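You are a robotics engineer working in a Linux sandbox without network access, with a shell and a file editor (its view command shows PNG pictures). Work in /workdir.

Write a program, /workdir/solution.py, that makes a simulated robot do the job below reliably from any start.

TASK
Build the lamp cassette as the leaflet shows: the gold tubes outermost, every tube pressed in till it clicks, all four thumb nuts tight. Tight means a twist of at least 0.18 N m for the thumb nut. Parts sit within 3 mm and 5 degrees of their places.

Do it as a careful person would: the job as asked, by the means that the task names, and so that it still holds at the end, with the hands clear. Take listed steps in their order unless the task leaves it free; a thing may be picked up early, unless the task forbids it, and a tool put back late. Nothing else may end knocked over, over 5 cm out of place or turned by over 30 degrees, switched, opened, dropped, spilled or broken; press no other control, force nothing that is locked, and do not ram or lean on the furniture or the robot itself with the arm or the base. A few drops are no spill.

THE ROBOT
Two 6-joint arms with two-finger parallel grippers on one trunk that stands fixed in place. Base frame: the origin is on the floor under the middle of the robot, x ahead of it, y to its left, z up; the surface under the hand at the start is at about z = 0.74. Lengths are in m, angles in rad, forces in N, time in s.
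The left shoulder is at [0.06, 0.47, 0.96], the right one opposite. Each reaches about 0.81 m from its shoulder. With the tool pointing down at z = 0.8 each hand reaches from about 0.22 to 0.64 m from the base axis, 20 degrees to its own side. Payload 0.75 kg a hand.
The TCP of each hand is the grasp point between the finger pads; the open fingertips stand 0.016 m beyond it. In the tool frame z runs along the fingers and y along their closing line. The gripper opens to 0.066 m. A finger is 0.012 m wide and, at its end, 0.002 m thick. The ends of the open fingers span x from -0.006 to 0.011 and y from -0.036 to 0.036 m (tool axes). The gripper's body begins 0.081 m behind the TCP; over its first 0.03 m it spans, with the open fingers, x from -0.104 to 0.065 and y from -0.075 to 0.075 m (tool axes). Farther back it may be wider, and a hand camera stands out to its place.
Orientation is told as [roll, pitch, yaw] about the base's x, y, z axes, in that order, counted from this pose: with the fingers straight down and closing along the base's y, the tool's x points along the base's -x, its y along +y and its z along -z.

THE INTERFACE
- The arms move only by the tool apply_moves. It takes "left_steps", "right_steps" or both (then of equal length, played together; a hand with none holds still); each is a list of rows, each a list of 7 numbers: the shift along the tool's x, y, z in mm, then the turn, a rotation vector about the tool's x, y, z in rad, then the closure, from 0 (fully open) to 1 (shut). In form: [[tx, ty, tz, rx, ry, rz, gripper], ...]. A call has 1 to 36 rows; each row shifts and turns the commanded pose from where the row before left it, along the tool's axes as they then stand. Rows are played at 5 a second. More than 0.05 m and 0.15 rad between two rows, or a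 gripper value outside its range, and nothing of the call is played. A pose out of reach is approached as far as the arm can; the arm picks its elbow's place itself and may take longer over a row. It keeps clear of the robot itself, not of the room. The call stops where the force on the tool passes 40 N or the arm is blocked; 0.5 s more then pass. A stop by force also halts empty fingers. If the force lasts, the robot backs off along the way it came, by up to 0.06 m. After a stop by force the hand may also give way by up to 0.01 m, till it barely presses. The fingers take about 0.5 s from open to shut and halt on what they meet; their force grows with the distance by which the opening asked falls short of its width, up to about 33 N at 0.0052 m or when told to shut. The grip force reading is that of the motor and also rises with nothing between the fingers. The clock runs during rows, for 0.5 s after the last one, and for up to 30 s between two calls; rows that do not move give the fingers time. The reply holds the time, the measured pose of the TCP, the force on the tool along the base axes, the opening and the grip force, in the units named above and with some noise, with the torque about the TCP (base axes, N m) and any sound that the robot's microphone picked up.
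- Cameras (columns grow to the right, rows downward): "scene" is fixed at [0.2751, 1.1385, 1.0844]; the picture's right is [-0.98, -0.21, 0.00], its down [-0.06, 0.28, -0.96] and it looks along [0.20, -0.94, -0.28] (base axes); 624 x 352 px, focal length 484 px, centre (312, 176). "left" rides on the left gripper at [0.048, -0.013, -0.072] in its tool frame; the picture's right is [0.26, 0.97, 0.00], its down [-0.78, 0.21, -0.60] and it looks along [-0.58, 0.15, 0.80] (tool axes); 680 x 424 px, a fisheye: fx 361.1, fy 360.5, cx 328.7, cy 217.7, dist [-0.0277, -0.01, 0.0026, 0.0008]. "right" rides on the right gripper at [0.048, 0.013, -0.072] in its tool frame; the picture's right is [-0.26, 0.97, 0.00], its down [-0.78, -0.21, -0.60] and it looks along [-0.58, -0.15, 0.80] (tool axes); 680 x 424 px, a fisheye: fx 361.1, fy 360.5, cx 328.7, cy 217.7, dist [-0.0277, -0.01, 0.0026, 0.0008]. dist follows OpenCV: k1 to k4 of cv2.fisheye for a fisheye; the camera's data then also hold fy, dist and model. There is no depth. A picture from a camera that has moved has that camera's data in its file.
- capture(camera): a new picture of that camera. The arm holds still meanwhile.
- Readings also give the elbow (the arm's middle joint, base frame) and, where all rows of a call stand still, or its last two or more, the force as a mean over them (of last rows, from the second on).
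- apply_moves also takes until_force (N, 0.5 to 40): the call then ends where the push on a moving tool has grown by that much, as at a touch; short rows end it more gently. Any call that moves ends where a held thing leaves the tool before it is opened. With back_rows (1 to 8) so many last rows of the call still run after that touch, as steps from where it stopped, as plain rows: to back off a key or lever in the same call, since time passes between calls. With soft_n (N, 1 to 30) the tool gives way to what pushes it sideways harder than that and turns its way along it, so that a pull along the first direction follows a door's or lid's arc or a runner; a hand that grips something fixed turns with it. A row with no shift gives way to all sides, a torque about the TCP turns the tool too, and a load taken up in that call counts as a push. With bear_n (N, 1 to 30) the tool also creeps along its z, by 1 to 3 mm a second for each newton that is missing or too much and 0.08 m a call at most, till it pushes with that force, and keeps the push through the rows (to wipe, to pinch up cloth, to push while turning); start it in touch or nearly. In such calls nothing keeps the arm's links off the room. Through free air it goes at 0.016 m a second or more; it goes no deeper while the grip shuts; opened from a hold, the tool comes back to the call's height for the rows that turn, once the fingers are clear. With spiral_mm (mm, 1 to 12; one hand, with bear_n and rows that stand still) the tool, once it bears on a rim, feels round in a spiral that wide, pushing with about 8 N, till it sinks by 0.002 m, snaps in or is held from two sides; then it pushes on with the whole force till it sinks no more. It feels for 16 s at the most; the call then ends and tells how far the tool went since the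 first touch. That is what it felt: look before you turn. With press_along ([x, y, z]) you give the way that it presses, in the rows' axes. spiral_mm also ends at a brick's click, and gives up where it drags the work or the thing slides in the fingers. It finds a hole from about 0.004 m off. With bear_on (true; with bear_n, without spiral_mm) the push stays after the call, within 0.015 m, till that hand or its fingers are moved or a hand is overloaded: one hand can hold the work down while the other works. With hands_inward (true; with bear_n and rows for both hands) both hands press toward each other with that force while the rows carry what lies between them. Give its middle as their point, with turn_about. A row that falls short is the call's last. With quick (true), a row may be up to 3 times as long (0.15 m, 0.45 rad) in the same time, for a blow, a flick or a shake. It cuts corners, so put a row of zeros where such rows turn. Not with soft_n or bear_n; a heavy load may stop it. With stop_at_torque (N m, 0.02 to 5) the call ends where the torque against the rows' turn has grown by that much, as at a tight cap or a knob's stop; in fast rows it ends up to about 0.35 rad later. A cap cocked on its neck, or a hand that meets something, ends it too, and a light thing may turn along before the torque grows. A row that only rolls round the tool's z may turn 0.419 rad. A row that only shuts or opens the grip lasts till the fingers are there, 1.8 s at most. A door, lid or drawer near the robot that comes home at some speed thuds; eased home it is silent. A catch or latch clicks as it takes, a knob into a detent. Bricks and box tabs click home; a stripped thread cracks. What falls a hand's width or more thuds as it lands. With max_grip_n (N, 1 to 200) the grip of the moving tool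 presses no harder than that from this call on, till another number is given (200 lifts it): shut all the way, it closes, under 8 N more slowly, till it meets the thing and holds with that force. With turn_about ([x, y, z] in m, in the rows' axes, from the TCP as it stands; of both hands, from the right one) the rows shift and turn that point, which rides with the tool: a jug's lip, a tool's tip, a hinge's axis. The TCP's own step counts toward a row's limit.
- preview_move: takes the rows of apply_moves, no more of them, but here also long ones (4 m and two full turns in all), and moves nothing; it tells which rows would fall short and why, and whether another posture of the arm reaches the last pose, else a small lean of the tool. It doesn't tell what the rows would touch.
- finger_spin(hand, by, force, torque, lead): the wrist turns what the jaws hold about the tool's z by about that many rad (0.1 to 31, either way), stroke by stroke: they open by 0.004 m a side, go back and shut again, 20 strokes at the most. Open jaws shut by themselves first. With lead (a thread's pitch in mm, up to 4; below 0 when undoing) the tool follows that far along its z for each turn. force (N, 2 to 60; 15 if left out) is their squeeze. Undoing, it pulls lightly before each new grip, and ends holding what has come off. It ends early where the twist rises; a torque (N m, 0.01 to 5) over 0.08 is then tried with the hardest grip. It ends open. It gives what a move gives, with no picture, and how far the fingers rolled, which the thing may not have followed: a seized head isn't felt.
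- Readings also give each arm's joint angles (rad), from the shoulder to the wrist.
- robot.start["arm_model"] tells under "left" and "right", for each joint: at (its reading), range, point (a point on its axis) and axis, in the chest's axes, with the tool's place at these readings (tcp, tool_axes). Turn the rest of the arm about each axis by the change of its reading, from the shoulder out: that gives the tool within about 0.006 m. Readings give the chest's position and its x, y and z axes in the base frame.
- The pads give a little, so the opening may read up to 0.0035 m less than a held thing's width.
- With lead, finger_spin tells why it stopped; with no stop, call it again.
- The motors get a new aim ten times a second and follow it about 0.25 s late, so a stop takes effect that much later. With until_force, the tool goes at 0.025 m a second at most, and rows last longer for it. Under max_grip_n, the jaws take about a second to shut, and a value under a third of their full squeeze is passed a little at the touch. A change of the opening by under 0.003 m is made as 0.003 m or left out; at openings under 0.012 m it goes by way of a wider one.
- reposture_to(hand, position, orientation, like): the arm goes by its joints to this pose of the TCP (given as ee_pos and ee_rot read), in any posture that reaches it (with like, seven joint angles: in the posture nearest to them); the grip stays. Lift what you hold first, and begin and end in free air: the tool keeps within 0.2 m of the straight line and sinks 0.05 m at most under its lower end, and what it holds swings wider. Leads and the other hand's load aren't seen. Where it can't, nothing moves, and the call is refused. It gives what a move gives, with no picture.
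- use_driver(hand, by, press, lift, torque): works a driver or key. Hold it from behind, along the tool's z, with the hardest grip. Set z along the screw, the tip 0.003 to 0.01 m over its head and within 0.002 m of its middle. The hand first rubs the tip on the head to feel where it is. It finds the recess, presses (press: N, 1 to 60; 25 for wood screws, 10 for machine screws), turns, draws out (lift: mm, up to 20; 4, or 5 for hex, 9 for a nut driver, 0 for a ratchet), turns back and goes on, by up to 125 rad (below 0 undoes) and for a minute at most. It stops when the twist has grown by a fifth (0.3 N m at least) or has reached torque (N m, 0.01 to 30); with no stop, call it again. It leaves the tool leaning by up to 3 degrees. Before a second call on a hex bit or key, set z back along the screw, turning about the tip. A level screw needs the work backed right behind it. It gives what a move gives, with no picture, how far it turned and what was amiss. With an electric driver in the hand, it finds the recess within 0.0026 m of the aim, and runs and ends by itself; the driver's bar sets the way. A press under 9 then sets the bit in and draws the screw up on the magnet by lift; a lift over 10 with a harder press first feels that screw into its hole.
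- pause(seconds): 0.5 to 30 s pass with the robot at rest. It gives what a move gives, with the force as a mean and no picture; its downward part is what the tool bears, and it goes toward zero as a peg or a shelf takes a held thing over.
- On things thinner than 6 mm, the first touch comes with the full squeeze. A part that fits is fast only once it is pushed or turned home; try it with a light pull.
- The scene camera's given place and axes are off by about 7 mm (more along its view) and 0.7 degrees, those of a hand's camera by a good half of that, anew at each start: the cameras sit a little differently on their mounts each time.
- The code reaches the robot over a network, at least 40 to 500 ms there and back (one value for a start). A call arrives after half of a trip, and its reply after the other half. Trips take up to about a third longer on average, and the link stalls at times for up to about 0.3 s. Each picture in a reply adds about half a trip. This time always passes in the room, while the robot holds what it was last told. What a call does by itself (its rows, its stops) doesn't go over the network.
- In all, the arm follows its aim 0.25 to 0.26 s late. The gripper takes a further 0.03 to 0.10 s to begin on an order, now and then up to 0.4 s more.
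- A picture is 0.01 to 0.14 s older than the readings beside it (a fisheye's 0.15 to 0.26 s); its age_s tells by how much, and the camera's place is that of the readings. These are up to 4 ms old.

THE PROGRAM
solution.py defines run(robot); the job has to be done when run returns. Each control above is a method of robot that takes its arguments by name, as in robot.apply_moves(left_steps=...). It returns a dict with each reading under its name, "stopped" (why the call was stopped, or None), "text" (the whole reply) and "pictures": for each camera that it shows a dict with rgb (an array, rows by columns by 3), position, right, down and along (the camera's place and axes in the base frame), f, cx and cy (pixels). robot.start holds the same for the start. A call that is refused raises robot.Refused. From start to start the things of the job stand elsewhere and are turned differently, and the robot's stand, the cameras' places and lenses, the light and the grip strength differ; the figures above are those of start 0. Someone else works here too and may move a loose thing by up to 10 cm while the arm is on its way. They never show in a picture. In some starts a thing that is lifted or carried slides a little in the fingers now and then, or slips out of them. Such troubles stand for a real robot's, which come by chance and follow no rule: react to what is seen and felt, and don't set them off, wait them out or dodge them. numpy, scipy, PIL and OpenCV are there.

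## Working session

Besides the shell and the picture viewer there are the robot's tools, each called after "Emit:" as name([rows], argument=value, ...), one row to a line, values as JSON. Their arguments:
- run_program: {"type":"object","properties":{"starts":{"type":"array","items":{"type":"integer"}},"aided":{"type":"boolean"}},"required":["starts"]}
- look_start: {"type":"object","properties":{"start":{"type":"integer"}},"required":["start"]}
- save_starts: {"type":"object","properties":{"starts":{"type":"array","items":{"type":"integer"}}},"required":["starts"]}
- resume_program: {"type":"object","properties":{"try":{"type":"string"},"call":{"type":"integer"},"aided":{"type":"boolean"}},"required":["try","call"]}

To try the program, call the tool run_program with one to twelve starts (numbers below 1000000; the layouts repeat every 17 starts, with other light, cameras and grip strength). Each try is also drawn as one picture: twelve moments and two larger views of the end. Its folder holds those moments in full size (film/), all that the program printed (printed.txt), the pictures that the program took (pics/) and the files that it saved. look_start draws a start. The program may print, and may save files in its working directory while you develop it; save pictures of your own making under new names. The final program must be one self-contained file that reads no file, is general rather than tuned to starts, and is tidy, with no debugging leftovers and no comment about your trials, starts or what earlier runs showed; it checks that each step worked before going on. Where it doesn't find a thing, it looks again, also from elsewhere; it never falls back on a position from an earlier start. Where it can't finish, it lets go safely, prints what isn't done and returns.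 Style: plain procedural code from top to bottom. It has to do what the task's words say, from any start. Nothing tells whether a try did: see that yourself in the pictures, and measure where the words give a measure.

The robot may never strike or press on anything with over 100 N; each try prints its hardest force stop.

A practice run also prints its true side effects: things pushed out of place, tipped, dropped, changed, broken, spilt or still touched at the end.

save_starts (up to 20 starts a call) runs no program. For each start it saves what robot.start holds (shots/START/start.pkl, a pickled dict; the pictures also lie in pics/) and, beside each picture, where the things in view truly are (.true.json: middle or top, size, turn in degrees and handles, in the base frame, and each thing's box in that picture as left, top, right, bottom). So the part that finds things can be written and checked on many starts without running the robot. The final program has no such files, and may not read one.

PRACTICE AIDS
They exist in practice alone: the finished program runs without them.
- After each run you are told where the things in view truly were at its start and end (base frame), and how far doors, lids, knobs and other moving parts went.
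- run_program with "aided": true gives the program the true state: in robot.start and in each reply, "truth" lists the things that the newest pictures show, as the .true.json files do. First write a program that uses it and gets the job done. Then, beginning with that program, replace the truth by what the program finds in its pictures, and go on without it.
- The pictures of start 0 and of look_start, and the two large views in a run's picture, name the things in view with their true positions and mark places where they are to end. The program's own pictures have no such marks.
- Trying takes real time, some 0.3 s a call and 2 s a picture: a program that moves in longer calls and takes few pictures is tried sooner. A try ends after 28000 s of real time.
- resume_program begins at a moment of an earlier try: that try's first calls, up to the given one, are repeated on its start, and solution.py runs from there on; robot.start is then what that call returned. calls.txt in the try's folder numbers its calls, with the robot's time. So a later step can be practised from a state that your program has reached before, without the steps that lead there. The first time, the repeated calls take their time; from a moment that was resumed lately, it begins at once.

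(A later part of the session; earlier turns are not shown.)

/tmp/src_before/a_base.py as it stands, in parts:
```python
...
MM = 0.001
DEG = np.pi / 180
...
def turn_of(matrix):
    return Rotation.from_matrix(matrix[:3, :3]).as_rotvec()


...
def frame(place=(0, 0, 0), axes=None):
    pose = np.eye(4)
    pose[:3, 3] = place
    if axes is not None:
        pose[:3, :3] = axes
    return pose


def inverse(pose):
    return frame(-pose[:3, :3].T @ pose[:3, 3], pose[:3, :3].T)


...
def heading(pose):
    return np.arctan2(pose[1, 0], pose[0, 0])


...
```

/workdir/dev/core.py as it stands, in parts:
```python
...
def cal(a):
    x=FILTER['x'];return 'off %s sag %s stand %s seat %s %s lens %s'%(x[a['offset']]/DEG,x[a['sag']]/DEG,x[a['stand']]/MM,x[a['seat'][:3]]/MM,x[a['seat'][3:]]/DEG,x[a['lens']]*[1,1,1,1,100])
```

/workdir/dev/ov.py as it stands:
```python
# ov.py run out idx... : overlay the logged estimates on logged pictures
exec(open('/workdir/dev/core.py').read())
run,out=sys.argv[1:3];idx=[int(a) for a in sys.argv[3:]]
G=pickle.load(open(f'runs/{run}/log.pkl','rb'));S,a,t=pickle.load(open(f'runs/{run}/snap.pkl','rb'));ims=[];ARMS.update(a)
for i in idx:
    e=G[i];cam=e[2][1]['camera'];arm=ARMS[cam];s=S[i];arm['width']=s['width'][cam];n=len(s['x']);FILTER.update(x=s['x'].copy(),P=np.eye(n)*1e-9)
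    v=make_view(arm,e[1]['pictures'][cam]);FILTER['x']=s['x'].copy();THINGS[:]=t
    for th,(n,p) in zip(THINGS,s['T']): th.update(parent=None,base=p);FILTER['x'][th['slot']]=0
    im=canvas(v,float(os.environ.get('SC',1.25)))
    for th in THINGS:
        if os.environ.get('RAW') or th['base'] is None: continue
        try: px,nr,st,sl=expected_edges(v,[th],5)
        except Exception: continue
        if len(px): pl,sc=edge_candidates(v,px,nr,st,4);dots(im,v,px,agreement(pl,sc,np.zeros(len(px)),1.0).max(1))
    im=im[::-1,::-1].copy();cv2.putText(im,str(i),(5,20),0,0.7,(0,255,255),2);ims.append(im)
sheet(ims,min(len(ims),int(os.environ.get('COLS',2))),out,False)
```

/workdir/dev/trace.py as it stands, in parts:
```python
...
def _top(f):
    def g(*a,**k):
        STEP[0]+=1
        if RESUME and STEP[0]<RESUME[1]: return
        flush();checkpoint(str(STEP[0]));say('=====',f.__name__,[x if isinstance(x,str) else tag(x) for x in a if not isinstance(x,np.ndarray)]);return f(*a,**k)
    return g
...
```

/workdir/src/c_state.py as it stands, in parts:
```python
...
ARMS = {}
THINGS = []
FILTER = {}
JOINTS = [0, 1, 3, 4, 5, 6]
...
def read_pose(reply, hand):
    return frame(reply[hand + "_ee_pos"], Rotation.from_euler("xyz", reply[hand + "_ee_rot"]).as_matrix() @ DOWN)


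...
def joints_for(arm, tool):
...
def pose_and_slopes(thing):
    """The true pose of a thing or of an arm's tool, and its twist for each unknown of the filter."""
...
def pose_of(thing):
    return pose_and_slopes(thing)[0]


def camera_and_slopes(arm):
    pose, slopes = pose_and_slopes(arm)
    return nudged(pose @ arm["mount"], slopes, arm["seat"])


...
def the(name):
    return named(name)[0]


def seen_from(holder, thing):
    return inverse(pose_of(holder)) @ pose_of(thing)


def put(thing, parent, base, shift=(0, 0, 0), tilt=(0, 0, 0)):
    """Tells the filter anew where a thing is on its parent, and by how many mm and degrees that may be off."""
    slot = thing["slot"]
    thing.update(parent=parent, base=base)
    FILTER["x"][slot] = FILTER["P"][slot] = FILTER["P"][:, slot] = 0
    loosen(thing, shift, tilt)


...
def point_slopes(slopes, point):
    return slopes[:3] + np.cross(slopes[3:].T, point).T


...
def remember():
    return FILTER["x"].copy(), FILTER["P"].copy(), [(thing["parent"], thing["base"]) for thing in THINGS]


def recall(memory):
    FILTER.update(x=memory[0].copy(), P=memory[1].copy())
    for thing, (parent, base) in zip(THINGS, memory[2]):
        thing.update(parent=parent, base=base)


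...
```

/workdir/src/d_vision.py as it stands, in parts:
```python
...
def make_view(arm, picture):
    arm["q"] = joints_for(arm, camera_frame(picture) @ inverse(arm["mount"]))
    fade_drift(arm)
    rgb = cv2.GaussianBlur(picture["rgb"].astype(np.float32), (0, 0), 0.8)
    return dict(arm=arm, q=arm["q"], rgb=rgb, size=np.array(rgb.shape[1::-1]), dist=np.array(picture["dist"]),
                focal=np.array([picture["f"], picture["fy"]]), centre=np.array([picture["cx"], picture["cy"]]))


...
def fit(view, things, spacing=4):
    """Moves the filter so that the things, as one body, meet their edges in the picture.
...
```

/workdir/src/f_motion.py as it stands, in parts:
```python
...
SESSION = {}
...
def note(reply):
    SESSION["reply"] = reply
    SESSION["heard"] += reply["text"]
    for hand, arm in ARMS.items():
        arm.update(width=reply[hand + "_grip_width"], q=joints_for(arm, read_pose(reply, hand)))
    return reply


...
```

Emit:
run_program(starts=[16], aided=true)

```text
start 16: the program ran to its end; ended at 630 s after 462 calls; force stops 0; side effects: none; picture: runs/034_start16/film.png
truly, at the start (base frame, m): cassette housing middle [0.399, 0.074, 0.771], turned -1.0 degrees; wire guard middle [0.446, -0.159, 0.753], turned -83.0 degrees; end cover middle [0.454, 0.577, 0.75], turned 7.0 degrees; end cover middle [0.43, -0.389, 0.75], turned -128.0 degrees; gold quartz tube middle [0.379, 0.324, 0.761], turned -96.0 degrees; ruby quartz tube middle [0.345, 0.327, 0.761], turned -96.0 degrees; ruby quartz tube middle [0.413, 0.321, 0.761], turned -96.0 degrees; ruby quartz tube middle [0.514, 0.311, 0.761], turned -96.0 degrees; ruby quartz tube middle [0.447, 0.318, 0.761], turned -96.0 degrees; gold quartz tube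 middle [0.481, 0.314, 0.761], turned -96.0 degrees; thumb nut middle [0.266, 0.442, 0.749], turned -104.0 degrees; thumb nut middle [0.376, 0.578, 0.749], turned -103.0 degrees; thumb nut middle [0.267, 0.494, 0.749], turned 154.0 degrees; thumb nut middle [0.247, 0.254, 0.749], turned 47.0 degrees; lamp cradle middle [0.431, 0.319, 0.749], turned -96.0 degrees; cassette leaflet middle [0.697, 0.222, 0.873], turned -87.0 degrees
truly, at the end (base frame, m): cassette housing middle [0.374, 0.079, 0.771], turned -1.0 degrees; wire guard middle [0.53, -0.154, 0.753], turned -69.0 degrees; end cover middle [0.454, 0.577, 0.75], turned 7.0 degrees; end cover middle [0.43, -0.389, 0.75], turned -128.0 degrees; gold quartz tube middle [0.373, -0.006, 0.768], turned 179.0 degrees; ruby quartz tube middle [0.373, 0.028, 0.768], turned -1.0 degrees; ruby quartz tube middle [0.374, 0.062, 0.768], turned -1.0 degrees; ruby quartz tube middle [0.374, 0.13, 0.768], turned -1.0 degrees; ruby quartz tube middle [0.374, 0.096, 0.768], turned -1.0 degrees; gold quartz tube middle [0.375, 0.164, 0.768], turned -1.0 degrees; thumb nut middle [0.266, 0.442, 0.749], turned -104.0 degrees; thumb nut middle [0.376, 0.578, 0.749], turned -103.0 degrees; thumb nut middle [0.267, 0.494, 0.749], turned 154.0 degrees; thumb nut middle [0.247, 0.254, 0.749], turned 47.0 degrees; lamp cradle middle [0.425, 0.32, 0.749], turned -96.0 degrees
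53.2 in hand 
   <408> cover5 0.99 [ 2.3 -0.8  0.9] | guard2 0.97 [ 1.8  1.8 -0.2] | guard2 0.50 [-1.7  0.9 -1. ] | guard2 0.38 [ 0.2  2.6 -0.2] | guard2 0.15 [-2.9 -2.  -0.5] | guard2 0.17 [ 8.4 -6.8  1.6] | guard2 0.19 [ 0.3 -1.5 -1. ] | guard2 0.38 [-1.   3.8  0.3] | guard2 0.09 [-3.5 -3.4 -0.5]
[408 t=541] plan_part cost 7.1 right guard2 lean 35 width 39 shift None
   <412> finger 0.87 [ 0. -0.  0.] | guard2 0.61 [-0.5  4.4  0.2] | guard2 0.52 [-3.4 -2.5 -0.8]
[420 t=560] settle True miss 3.39
   <422> finger 0.87 [0. 0. 0.] | guard2 0.39 [ 0.3  1.7 -2. ]
[422 t=561] forget guard2
[422 t=561] take guard2 False width 53.2 in hand 
   <425> cover5 1.00 [ 2.  -0.5  0.9] | guard2 0.98 [ 2.2  1.6 -0.1] | guard2 0.50 [-0.3  0.9 -0.8] | guard2 0.38 [ 2.  -1.1  0.2] | guard2 0.16 [-5.6 -1.6 -0.3] | guard2 0.18 [ 5.  -6.   0.7] | guard2 0.19 [ 0.8  1.3 -0.9] | guard2 0.37 [-3.3  2.5 -0.1] | guard2 0.10 [  1.  -12.    0.3]
[425 t=568] plan_part cost 7.0 right guard2 lean 35 width 39 shift None
   <429> finger 0.87 [ 0. -0. -0.] | guard2 0.60 [-0.2  4.8  0.2] | guard2 0.51 [-3.1  1.3 -0.7]
[437 t=587] settle True miss 3.59
   <439> finger 0.86 [ 0. -0. -0.] | guard2 0.44 [-2.5 -0.1 -1.5]
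[439 t=588] forget guard2
[439 t=588] take guard2 False width 53.2 in hand 
   <442> cover5 1.00 [ 1.7 -0.7  0.7] | guard2 0.97 [2.7 0.3 0.1] | guard2 0.49 [-2.6 -0.1 -1. ] | guard2 0.39 [3.  0.4 0.4] | guard2 0.16 [ 3.  -0.4  1.1] | guard2 0.15 [ 7.1 -3.1  1.3] | guard2 0.37 [-4.3  2.1 -0.4] | guard2 0.10 [-6.1  6.8 -1.2] | guard2 0.17 [5.3 1.8 0.7]
[442 t=595] plan_part cost 7.0 right guard2 lean 35 width 39 shift None
   <446> finger 0.87 [-0.  0.  0.] | guard2 0.61 [0.2 5.4 0.1] | guard2 0.50 [-1.  -1.2 -2. ]
   <454> finger 0.83 [ 0.  0. -0.] | guard2 0.41 [-0.5 -1.1 -1.7]
[454 t=613] forget guard2
[454 t=613] take guard2 False width 53.2 in hand 
   <457> cover5 1.00 [ 1.4 -0.8  0.6] | guard2 0.98 [ 2.  -0.9 -0.1] | guard2 0.49 [ 2.   0.9 -0.4] | guard2 0.40 [ 0.7 -0.7  0.1] | guard2 0.14 [10.7  4.4  2.4] | guard2 0.14 [-10.3   5.9  -1.8] | guard2 0.37 [-4.   2.8 -0.4] | guard2 0.10 [-5.   7.6 -0.7] | guard2 0.19 [-3.9  2.7 -1.5]
[457 t=619] plan_part cost 6.9 right guard2 lean 35 width 39 shift None
   <461> finger 0.87 [ 0.  0. -0.] | guard2 0.60 [0.1 5.2 0.5] | guard2 0.50 [-2.1  0.7 -0.9]
[461 t=626] forget guard2
[461 t=626] take guard2 False width 52.9 in hand 
The lamp cassette isn't finished: a guard part won't go into its seat
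calls 463 pictures 94 real 552 cpu 33
```

```bash
cd /workdir; cat > dev/p.py <<'EOF'
# p.py run [from] [to] [width]: condensed print of a run's log; only the best fit per thing
import sys,re
run=sys.argv[1];a=int(sys.argv[2]) if len(sys.argv)>2 else 0;b=int(sys.argv[3]) if len(sys.argv)>3 else 1e9;W=int(sys.argv[4]) if len(sys.argv)>4 else 220
n=0;L=[]
for l in open(f'/workdir/runs/{run}/printed.txt'):
    l=l.rstrip();m=re.match(r'\s*[\[<](\d+)',l)
    if m: n=int(m.group(1))
    if not a<=n<=b or 'checkpoint' in l: continue
    if l.startswith('   <'):
        best={}
        for f in l.split('> ',1)[1].split(' | '):
            k,q=f.split()[:2];q=0 if q=='None' else float(q)
            if k not in best or q>best[k][0]: best[k]=(q,f)
        l='  <%d> '%n+'|'.join(v[1] for v in best.values())
    l=re.sub(r'np.float64|array','',l);l=re.sub(r'\[ +','[',re.sub(r'  +',' ',l));print(l[:W])
EOF
python3 dev/p.py 034_start16 62 125; python3 dev/p.py 034_start16 | grep -E "snap|place|sink|=====|stopp" | cut -c1-200; python3 dev/p.py 034_start16 300 372
```

```text
 <62> housing0 0.94 [-1.2 -3.2 0.7]|cradle1 0.86 [-1.2 0.7 -1.2]|guard2 0.76 [-3.2 -0.6 -0.6]|cover3 1.00 [0.3 0.1 -0.1]|cover5 0.98 [-1.1 1.1 -0.8]|nut10 1.00 [-0.1 -0.1 -0.1]
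[62 t=100] shove [-0.03 -0. -0. ] -> (([367.53, 79.23]), (-0.9713949787618654)) true ([0.374, 0.079, 0.771], -1.0, 0)
[62 t=100] ===== sort_tubes []
 <65> cradle1 0.86 [-1. -1. -1.5]|cover3 1.00 [0.1 -0. 0.4]|nut7 0.95 [0.1 0. -0.1]|nut8 1.00 [0. -0. 0.]|nut9 0.98 [0. -0. -0.1]|nut10 1.00 [0. 0.1 0.1]
[65 t=104] sort_tubes ['ruby', 'gold', 'ruby', 'ruby', 'gold', 'ruby']
[65 t=104] ===== install ['ruby', 'housing0']
[65 t=104] plan_part cost 0.1 left ruby16 lean -0 width 11 shift None
 <69> finger 0.96 [0. 0. -0.]|cradle1 0.96 [-2.7 -3.1 -1.2]|ruby16 0.91 [-0.4 -0.2 -0. ]
 <73> finger 0.99 [-0. -0. 0.]|cradle1 0.90 [0.8 -0. -0. ]|ruby16 0.78 [-0. 0. -0.1]
 <79> ruby16 0.95 [2.3 -0.1 -1.1]
[79 t=121] take ruby16 True width 10.5 in hand [-0.18 0. -0.52 0.02 -1.06 0.4 ]
 <83> ruby16 0.86 [-4. -0.1 -0.1]|housing0 0.77 [-2.2 2.2 -0.6]
[83 t=129] inspect_seat True err [-3.35 -1.81 48.93 -0.24 1.04 0.03]
 <87> ruby16 0.90 [-0.5 -0.1 -0.3]|housing0 0.76 [-0.1 0.4 -0.3]
[87 t=133] inspect_seat True err [-0.07 1. 30.33 -0.08 0.72 0.13]
 <91> ruby16 0.86 [-0.4 -0.1 -0.3]|housing0 0.69 [0.2 0.3 -0.4]
[91 t=136] inspect_seat True err [0.52 0.01 11.34 -0.17 0.26 0.04]
 <95> ruby16 0.88 [-0.3 -0. -0.3]|housing0 0.70 [-0. -0.1 -0.3]
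[95 t=140] inspect_seat True err [-0.16 0.29 11.64 0.01 0.09 0.46]
[102 t=148] sink from err [-0.03 -0.19 5.95 0.14 -0.04 -0.09] dz [-2.6 -3.3 -5. -5.8 -5.8] dxy [0.2 0.3 0.2] to err [0.32 -0.17 0.11 -0.16 -0.13 -0.12]
 <104> ruby16 0.92 [0.1 -0. -0.2]|housing0 0.69 [0.1 0. -0.1]
[104 t=149] inspect_seat True err [0.18 -0.47 0.58 -0.26 0.32 0.06]
 [105 t=151 apply_moves] heard: snap
 <111> housing0 0.80 [-0. 0.1 0.3]|ruby16 0.94 [-0.4 -0.1 -0.3]
[111 t=159] place ruby16 True (([0.38, -0.13, 0.31, 0.16, 0. ]), ([0.373, 0.028, 0.768], -1.0, 11))
[111 t=159] ===== install ['ruby', 'housing0']
[111 t=159] plan_part cost 0.1 left ruby14 lean -0 width 11 shift None
 <115> finger 0.83 [-0. 0. 0.]|cradle1 0.96 [-2. -2.2 -0.1]|ruby14 0.94 [-0.6 -0.1 -0. ]
 <119> finger 0.82 [-0. 0. 0.]|cradle1 0.92 [0.3 0.4 -0. ]|ruby14 0.83 [0.1 0. -0.1]
 <125> ruby14 0.95 [2.4 -0.1 -0.7]
[125 t=177] take ruby14 True width 10.5 in hand [-0.21 -0.05 -0.31 0.06 -0.83 0.29]
[0 t=0] ===== survey []
[38 t=61] ===== bring_housing_near []
[62 t=100] ===== sort_tubes []
[65 t=104] ===== install ['ruby', 'housing0']
[102 t=148] sink from err [-0.03 -0.19 5.95 0.14 -0.04 -0.09] dz [-2.6 -3.3 -5. -5.8 -5.8] dxy [0.2 0.3 0.2] to err [0.32 -0.17 0.11 -0.16 -0.13 -0.12]
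 [105 t=151 apply_moves] heard: snap
[111 t=159] place ruby16 True (([0.38, -0.13, 0.31, 0.16, 0. ]), ([0.373, 0.028, 0.768], -1.0, 11))
[111 t=159] ===== install ['ruby', 'housing0']
 [148 t=204 reposture_to] heard: snap
[148 t=204] sink from err [-0.2 -0. 6.05 -0.18 -0.1 0.23] dz [-2. -2.8 -5.6 -6.1 -6.2] dxy [0.2 0.3 0.2] to err [0.1 -0.68 -0.11 -0.48 -0.01 0.2 ]
[156 t=213] place ruby14 True (([0.28, -0.47, 0.19, 0.13, 0.02]), ([0.374, 0.062, 0.768], -1.0, 10))
[156 t=213] ===== install ['ruby', 'housing0']
[193 t=258] sink from err [0.41 -0.05 5.79 -0.16 -0.05 -0.08] dz [-1.2 -1.5 -3.9 -6. -6.1] dxy [0.7 0.7 0.8] to err [-0.18 -0.27 -0.34 -0.16 0.19 -0.1 ]
 [196 t=261 apply_moves] heard: snap
[202 t=269] place ruby13 True (([0.51, -0.26, 0.17, -0.22, -0.01]), ([0.374, 0.096, 0.768], -1.0, 11))
[202 t=269] ===== install ['ruby', 'housing0']
 [238 t=312 reposture_to] heard: snap
[238 t=312] sink from err [-0.04 -0.47 6. -0.16 -0.03 -0.12] dz [-2.7 -3.7 -4.4 -4.4] dxy [0.1 0.2 0.2] to err [0.32 -0.63 1.56 -0.34 -0.13 -0.05]
[246 t=321] place ruby11 True (([0.27, -0.2 , 0.32, 0.14, 0. ]), ([0.374, 0.13, 0.768], -1.0, 12))
[246 t=321] ===== install ['gold', 'housing0']
[285 t=367] sink from err [0.74 -0.34 6.6 -0.22 0.19 -0.09] dz [-1.1 -3.2 -4.6 -5.4 -5.5] dxy [0.5 0.4 0.5] to err [0.61 -1.14 1.15 -0.55 0.15 -0.21]
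 [288 t=370 apply_moves] heard: snap
[294 t=378] place gold15 True (([-0.32, -0.52, -0.02, 0. , -0.1 ]), ([0.373, -0.006, 0.768], 179.0, 12))
[294 t=378] ===== install ['gold', 'housing0']
 [331 t=422 reposture_to] heard: snap
[331 t=422] sink from err [0.37 -0.38 6.01 0.14 -0.09 -0.23] dz [-2.2 -2.7 -3.7 -4.7 -4.8] dxy [0.5 0.6 0.6] to err [0.58 0.12 1.26 -0.11 -0.25 0.02]
[339 t=432] place gold12 True (([-0.01, 0.1 , 0.14, 0.09, 0. ]), ([0.375, 0.164, 0.768], -1.0, 11))
[339 t=432] ===== install ['guard', 'housing0']
 <302> finger 0.97 [-0. 0. 0.]|cradle1 0.80 [0.5 -1. -0. ]|gold12 0.82 [0.2 -0.1 -0.2]
 <308> gold12 0.95 [-0.4 -0.1 -0.7]
[308 t=396] take gold12 True width 10.5 in hand [-0.57 -0.05 -0.66 0.04 -0.99 0.61]
 <312> gold12 0.89 [-1.6 -0.1 -1. ]|housing0 0.76 [-8.4 0.1 0.1]
[312 t=403] inspect_seat True err [-9.37 -0.59 49.8 0.38 1.54 0.81]
 <316> gold12 0.94 [-1.1 -0.1 -1. ]|housing0 0.80 [-0.9 -0.4 -0.1]
[316 t=407] inspect_seat True err [-0.64 0.71 32.33 -0.14 0.11 0.25]
 <320> gold12 0.89 [-0.2 -0. -0.4]|housing0 0.74 [-0.2 -0.6 -0.2]
[320 t=411] inspect_seat True err [-0.18 0.83 11.09 -0.11 0.5 0.4 ]
 <324> gold12 0.88 [-0.6 -0.1 -0.7]|housing0 0.72 [0. -0. -0.2]
[324 t=415] inspect_seat True err [-0.45 0.27 11.59 -0.16 -1.02 0.04]
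 [331 t=422 reposture_to] heard: snap
[331 t=422] sink from err [0.37 -0.38 6.01 0.14 -0.09 -0.23] dz [-2.2 -2.7 -3.7 -4.7 -4.8] dxy [0.5 0.6 0.6] to err [0.58 0.12 1.26 -0.11 -0.25 0.02]
 <333> gold12 0.95 [0.2 -0. -0. ]|housing0 0.80 [-0. 0.2 0.3]
[333 t=424] inspect_seat True err [-0.09 -0.13 1.4 -0.25 0.65 0.09]
 <339> housing0 0.83 [-0.5 -0.3 -0.1]|gold12 0.91 [0. 0.1 -0.1]
[339 t=432] place gold12 True (([-0.01, 0.1 , 0.14, 0.09, 0. ]), ([0.375, 0.164, 0.768], -1.0, 11))
[339 t=432] ===== install ['guard', 'housing0']
[339 t=432] plan_part cost 6.5 right guard2 lean 30 width 39 shift None
 <344> finger 0.87 [0. -0. 0.]|guard2 0.63 [-16.7 6.4 3.3]
[352 t=454] settle True miss 3.91
 <354> finger 0.87 [-0. -0. 0.]|guard2 0.52 [-3. 3.7 0.9]
[354 t=455] forget guard2
[354 t=455] take guard2 False width 53.2 in hand
 <357> cover5 1.00 [4.2 -1.9 0.5]|guard2 0.98 [0.5 1.3 -0.7]
[357 t=461] plan_part cost 7.0 right guard2 lean 35 width 39 shift None
 <361> finger 0.87 [-0. 0. 0.]|guard2 0.63 [-4. 3.8 1.3]
[369 t=480] settle True miss 3.64
 <371> finger 0.87 [0. -0. 0.]|guard2 0.50 [-4. 3.7 1.3]
[371 t=481] forget guard2
[371 t=481] take guard2 False width 53.2 in hand
```

```bash
cd /workdir; python3 dev/ov.py 034_start16 v/a.png 344 357 361 429
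```

```text
(no output)
```

View /workdir/v/a.png

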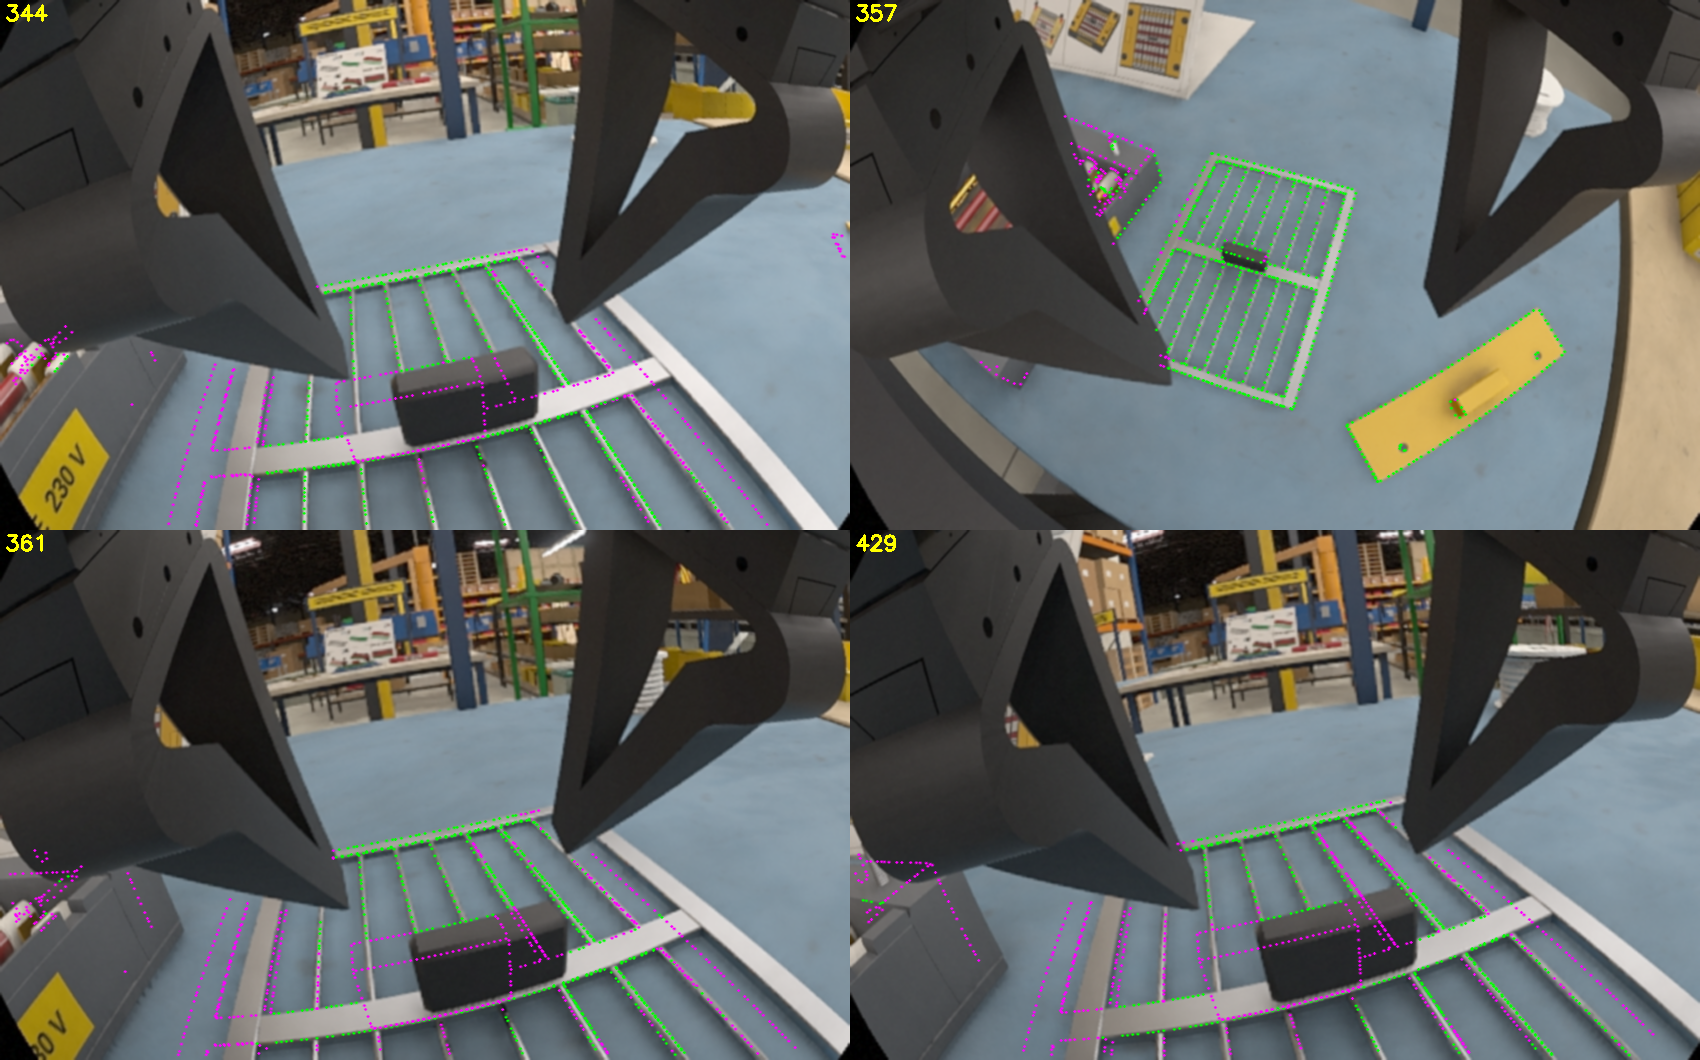

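```bash
cd /workdir; cat >> dev/core.py <<'EOF'
def load(run,ck):
    global G
    G=pickle.load(open(f'/workdir/runs/{run}/log.pkl','rb'));a,t,f,w=pickle.load(open(f'/workdir/runs/{run}/ck_{ck}.pkl','rb'))
    ARMS.update(a);THINGS[:]=t;FILTER.update(f);SESSION.update(w);SESSION['heard']=''
def at(i):
    note([x[1] for x in G[:i] if 'left_ee_pos' in x[1]][-1]);cam=G[i][2][1]['camera'];return make_view(ARMS[cam],G[i][1]['pictures'][cam])
def six(p): return np.r_[p[:3,3]/MM,turn_of(p)/DEG]
def relsig(arm,th):
    p,s=pose_and_slopes(th);s=s-camera_and_slopes(arm)[1];s=np.vstack([point_slopes(s,p[:3,3])/MM,s[3:]/DEG]);return np.sqrt(np.diag(s@FILTER['P']@s.T))
def calsig(a):
    x=np.sqrt(np.diag(FILTER['P']));return 'off %s sag %s seat %s %s'%(x[a['offset']]/DEG,x[a['sag']]/DEG,x[a['seat'][:3]]/MM,x[a['seat'][3:]]/DEG)
EOF
cat > /tmp/c.py <<'EOF'
exec(open('/workdir/dev/core.py').read())
load('034_start16',10);R=ARMS['right'];g=the('guard');print(pose_of(g)[:2,3],heading(pose_of(g))/DEG)
print(cal(R));print(calsig(R));print(cal(ARMS['left']));print(calsig(ARMS['left']))
v=at(344);print('q',R['q'],'sig',relsig(R,g));m=remember();p0=seen_from(R,g)
for dx in (-34,-17,0,17,34):
    recall(m);put(g,None,pose_of(g)@frame([dx*MM,0,0]),(8,8,4),(2,2,2));q=fit(v,[g]);print(dx,q,six(inverse(p0)@seen_from(R,g)))
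for i,e in enumerate(G[:345]):
    for t in e[1].get('truth') or []:
        if 'guard' in t['name'] and e[1].get('pictures'): print(i,t['centre'],end='; ')
EOF
python3 /tmp/c.py;python3 dev/p.py 034_start16 0 40 300
```

```text
[ 0.44 -0.16] 97.23183326798106
off [ 0.44 -0.65 -0.87  0.37  2.85  0.52] sag [0.05 0.08 0.02] stand [-1.52 -3.21  0.45] seat [0.99 1.63 3.43] [-0.44  0.62 -0.53] lens [ 0.24  0.07 -0.82 -2.65  0.07]
off [0.47 0.64 0.65 0.39 0.57 0.58] sag [1.13 1.13 1.14] seat [0.71 0.48 0.64] [0.29 0.34 0.11]
off [-1.27  0.01 -0.11  2.08  1.64 -2.01] sag [-0.25  0.57  0.36] stand [ 1.17  0.95 -1.34] seat [0.8  1.72 7.88] [-0.56  0.28 -0.05] lens [ 1.58 -1.44 -0.93 -2.67 -0.49]
off [0.27 0.27 0.32 0.1  0.18 0.19] sag [0.41 0.89 1.1 ] seat [0.13 0.09 0.2 ] [0.09 0.1  0.05]
q [ 0.82  0.52  1.88 -0.77  0.44  1.31] sig [3.21 3.44 4.79 0.6  0.48 0.66]
-34 0.6243214286477236 [-24.99 -15.07   7.12  -1.6    0.88  -1.32]
-17 0.9317552703873004 [ -7.56 -14.66   7.79  -1.34   0.83  -1.48]
0 0.93221718027307 [ -7.46 -14.6    7.81  -1.31   0.75  -1.36]
17 0.6171672417953343 [  9.21 -15.54   6.97  -1.6    0.42  -1.33]
34 0.4807351765665828 [ 26.72 -16.97   5.64  -1.97  -0.02  -0.99]
0 [0.446, -0.159, 0.753]; 4 [0.446, -0.159, 0.753]; 7 [0.446, -0.159, 0.753]; 10 [0.446, -0.159, 0.753]; 13 [0.446, -0.159, 0.753]; 16 [0.446, -0.159, 0.753]; 19 [0.446, -0.159, 0.753]; 23 [0.446, -0.159, 0.753]; 26 [0.446, -0.159, 0.753]; 29 [0.446, -0.159, 0.753]; 32 [0.446, -0.159, 0.753]; 35 [0.446, -0.159, 0.753]; 38 [0.446, -0.159, 0.753]; 43 [0.446, -0.159, 0.753]; 51 [0.446, -0.159, 0.753]; 59 [0.446, -0.159, 0.753]; 62 [0.446, -0.159, 0.753]; 65 [0.446, -0.159, 0.753]; 69 [0.446, -0.159, 0.753]; 73 [0.446, -0.159, 0.753]; 79 [0.446, -0.159, 0.753]; 83 [0.446, -0.159, 0.753]; 87 [0.446, -0.159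, 0.753]; 91 [0.446, -0.159, 0.753]; 95 [0.446, -0.159, 0.753]; 104 [0.446, -0.159, 0.753]; 111 [0.446, -0.159, 0.753]; 115 [0.446, -0.159, 0.753]; 119 [0.446, -0.159, 0.753]; 125 [0.446, -0.159, 0.753]; 129 [0.446, -0.159, 0.753]; 133 [0.446, -0.159, 0.753]; 137 [0.446, -0.159, 0.753]; 141 [0.446, -0.159, 0.753]; 150 [0.446, -0.159, 0.753]; 156 [0.446, -0.159, 0.753]; 160 [0.446, -0.159, 0.753]; 164 [0.446, -0.159, 0.753]; 170 [0.446, -0.159, 0.753]; 174 [0.446, -0.159, 0.753]; 178 [0.446, -0.159, 0.753]; 182 [0.446, -0.159, 0.753]; 186 [0.446, -0.159, 0.753]; 195 [0.446, -0.159, 0.753]; 202 [0.446, -0.159, 0.753]; 206 [0.446, -0.159, 0.753]; 210 [0.446, -0.159, 0.753]; 216 [0.446, -0.159, 0.753]; 220 [0.446, -0.159, 0.753]; 224 [0.446, -0.159, 0.753]; 228 [0.446, -0.159, 0.753]; 232 [0.446, -0.159, 0.753]; 240 [0.446, -0.159, 0.753]; 246 [0.446, -0.159, 0.753]; 250 [0.446, -0.159, 0.753]; 256 [0.446, -0.159, 0.753]; 262 [0.446, -0.159, 0.753]; 266 [0.446, -0.159, 0.753]; 270 [0.446, -0.159, 0.753]; 274 [0.446, -0.159, 0.753]; 278 [0.446, -0.159, 0.753]; 287 [0.446, -0.159, 0.753]; 294 [0.446, -0.159, 0.753]; 298 [0.446, -0.159, 0.753]; 302 [0.446, -0.159, 0.753]; 308 [0.446, -0.159, 0.753]; 312 [0.446, -0.159, 0.753]; 316 [0.446, -0.159, 0.753]; 320 [0.446, -0.159, 0.753]; 324 [0.446, -0.159, 0.753]; 333 [0.446, -0.159, 0.753]; 339 [0.446, -0.159, 0.753]; 344 [0.446, -0.159, 0.753];  <0> finger 0.95 [0. 0. 0.]
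[0 t=0] ===== survey []
 <4> cover3 0.76 [8.8 -27.4 0.5]|nut7 0.99 [0.9 2.9 -8.5]|nut8 0.97 [0.8 -0.4 0.4]
 <7> cover3 0.97 [-0.1 0. -2.8]|nut7 1.00 [-7.2 -5.1 1.2]|nut8 0.97 [-0.6 1.2 1.1]|nut9 0.99 [0.1 1. -0.9]
 <10> cover3 1.00 [-2.4 1.5 -2.6]|nut7 0.98 [-0. -0.6 0.7]|nut8 0.98 [0.2 0.1 -0.6]|nut9 1.00 [0.2 -0.5 -0.2]|housing0 0.17 [13. 5.4 3.6]|cradle1 0.81 [2. -3.6 -0.9]|guard2 0.08 [0.6 14.9 -0.8]|cover5 0.06 [-2.4 -13.7 -0.2]|nut10 1.00 [-0.2 0.2 -0.1]
 <13> cradle1 0.84 [0.2 1.9 -0.5]|cover3 1.00 [-0.8 0.2 0.8]|nut7 0.95 [-0.1 -0.1 0. ]|nut8 0.98 [0. 0.1 0. ]|nut9 0.97 [-0.2 -0.3 0.2]|nut10 1.00 [0.3 -0.8 -0.3]|housing0 0.23 [9.2 -12.5 0.5]|guard2 0.21 [-18.6 -1.5 -2.3]
 <16> cradle1 0.82 [-0.1 0.9 -0.2]|cover3 1.00 [-0.5 0.3 0.6]|nut7 0.99 [-0.1 -0.2 0.4]|nut8 0.98 [-0. 0. -0.]|nut9 0.99 [-0.3 -0.2 0.3]|nut10 1.00 [-0. -0.4 -0.1]|housing0 0.96 [7.7 0.8 0.2]|guard2 0.75 [-3.5 -2.2 -0.3]
 <19> housing0 0.97 [1. 1.4 -0.2]|cradle1 0.78 [-0.1 0.2 -0.2]|guard2 0.73 [0. -0.3 -0.1]|cover3 1.00 [-0.4 0.2 0.3]|nut8 0.92 [-0.1 -0. 0.1]|nut9 1.00 [-0.2 -0.2 0.1]|nut10 1.00 [0. 0.1 -0.1]
 <23> cover5 0.13 [-2.8 -9.4 20.9]
 <26> guard2 0.74 [-38. 14.3 -3.9]|cover5 0.42 [-6.9 -7.3 -3. ]
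 <29> cover5 1.00 [0.9 0.4 -2.6]
 <32> guard2 0.91 [-1.2 -9.1 2.2]|cover5 1.00 [-0.5 0.8 -0.3]
 <35> housing0 0.82 [1.2 -4.8 3.3]|cradle1 0.83 [0.1 -0.3 -0.7]|guard2 0.98 [-2.2 3.4 -0.5]|cover5 0.99 [-0.1 0.1 0.2]
 <38> housing0 0.90 [2. -1.1 2.1]|cradle1 0.88 [0.1 -0.1 -0.1]|guard2 0.98 [-0.1 -0. -0.2]|cover5 0.99 [-0. -0. 0.4]|nut7 None [0. 0. 0.]|nut9 0.68 [-0.1 -0. -0.1]|nut10 0.78 [-0.1 -0.4 0.4]
[38 t=61] ===== bring_housing_near []
```

```bash
cd /workdir; cat > /tmp/c.py <<'EOF'
exec(open('/workdir/dev/core.py').read())
load('034_start16',10);R=ARMS['right'];print(R['kink'],R['arrival']*1000,ARMS['left']['arrival']*1000)
for i in list(range(341,353))+list(range(430,438)):
    e=G[i]
    if e[2][0]=='reposture_to':
        k=e[2][1];aim=np.array(k['like'])[JOINTS]*R['signs'];q=joints_for(R,read_pose(e[1],'right'));print(i,aim,(q-aim)*1000,np.array(e[1]['right_ft_force']))
EOF
python3 /tmp/c.py
```

```text
0.19606896771001192 [0. 0. 0. 0. 0. 0.] [-0.66 -1.48  3.25  2.28 -2.09 -0.15]
342 [ 0.82  0.51  1.88 -0.77  0.43  1.31] [-1.48  3.21 -1.75  3.44  4.96  7.62] [2.2 2.1 3. ]
346 [ 0.82  0.6   1.82 -0.89  0.42  1.46] [-0.64 -7.46 -8.27  7.66  8.1  -2.04] [ 0.6  1.9 10.6]
348 [ 0.82  0.61  1.82 -0.89  0.41  1.46] [ -2.26 -14.15 -10.7   15.11   9.88 -17.63] [ 0.6  1.6 14.4]
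350 [ 0.82  0.61  1.82 -0.89  0.41  1.46] [ -2.06 -14.5  -10.43  15.18   9.6  -15.  ] [ 0.3  2.3 15.7]
352 [ 0.82  0.61  1.82 -0.89  0.41  1.46] [ -0.35 -14.05  -8.79   1.57   8.7   -0.59] [-2.4  0.  16.6]
431 [ 0.73  0.68  1.75 -1.07  0.27  1.43] [  2.11 -25.71 -11.35   6.87   0.83 -11.54] [-2.5  1.8 17.7]
433 [ 0.73  0.68  1.75 -1.07  0.27  1.43] [  0.64 -24.35 -12.03   0.04   9.52  -5.98] [-1.8  0.4 18.9]
435 [ 0.73  0.68  1.75 -1.08  0.27  1.43] [  2.55 -24.82  -8.6  -20.04   8.32  11.65] [-1.9  1.7 16.6]
437 [ 0.73  0.68  1.75 -1.08  0.27  1.43] [ -1.21 -25.34 -12.2    9.66   5.21 -16.03] [-2.3  1.  17.7]
```

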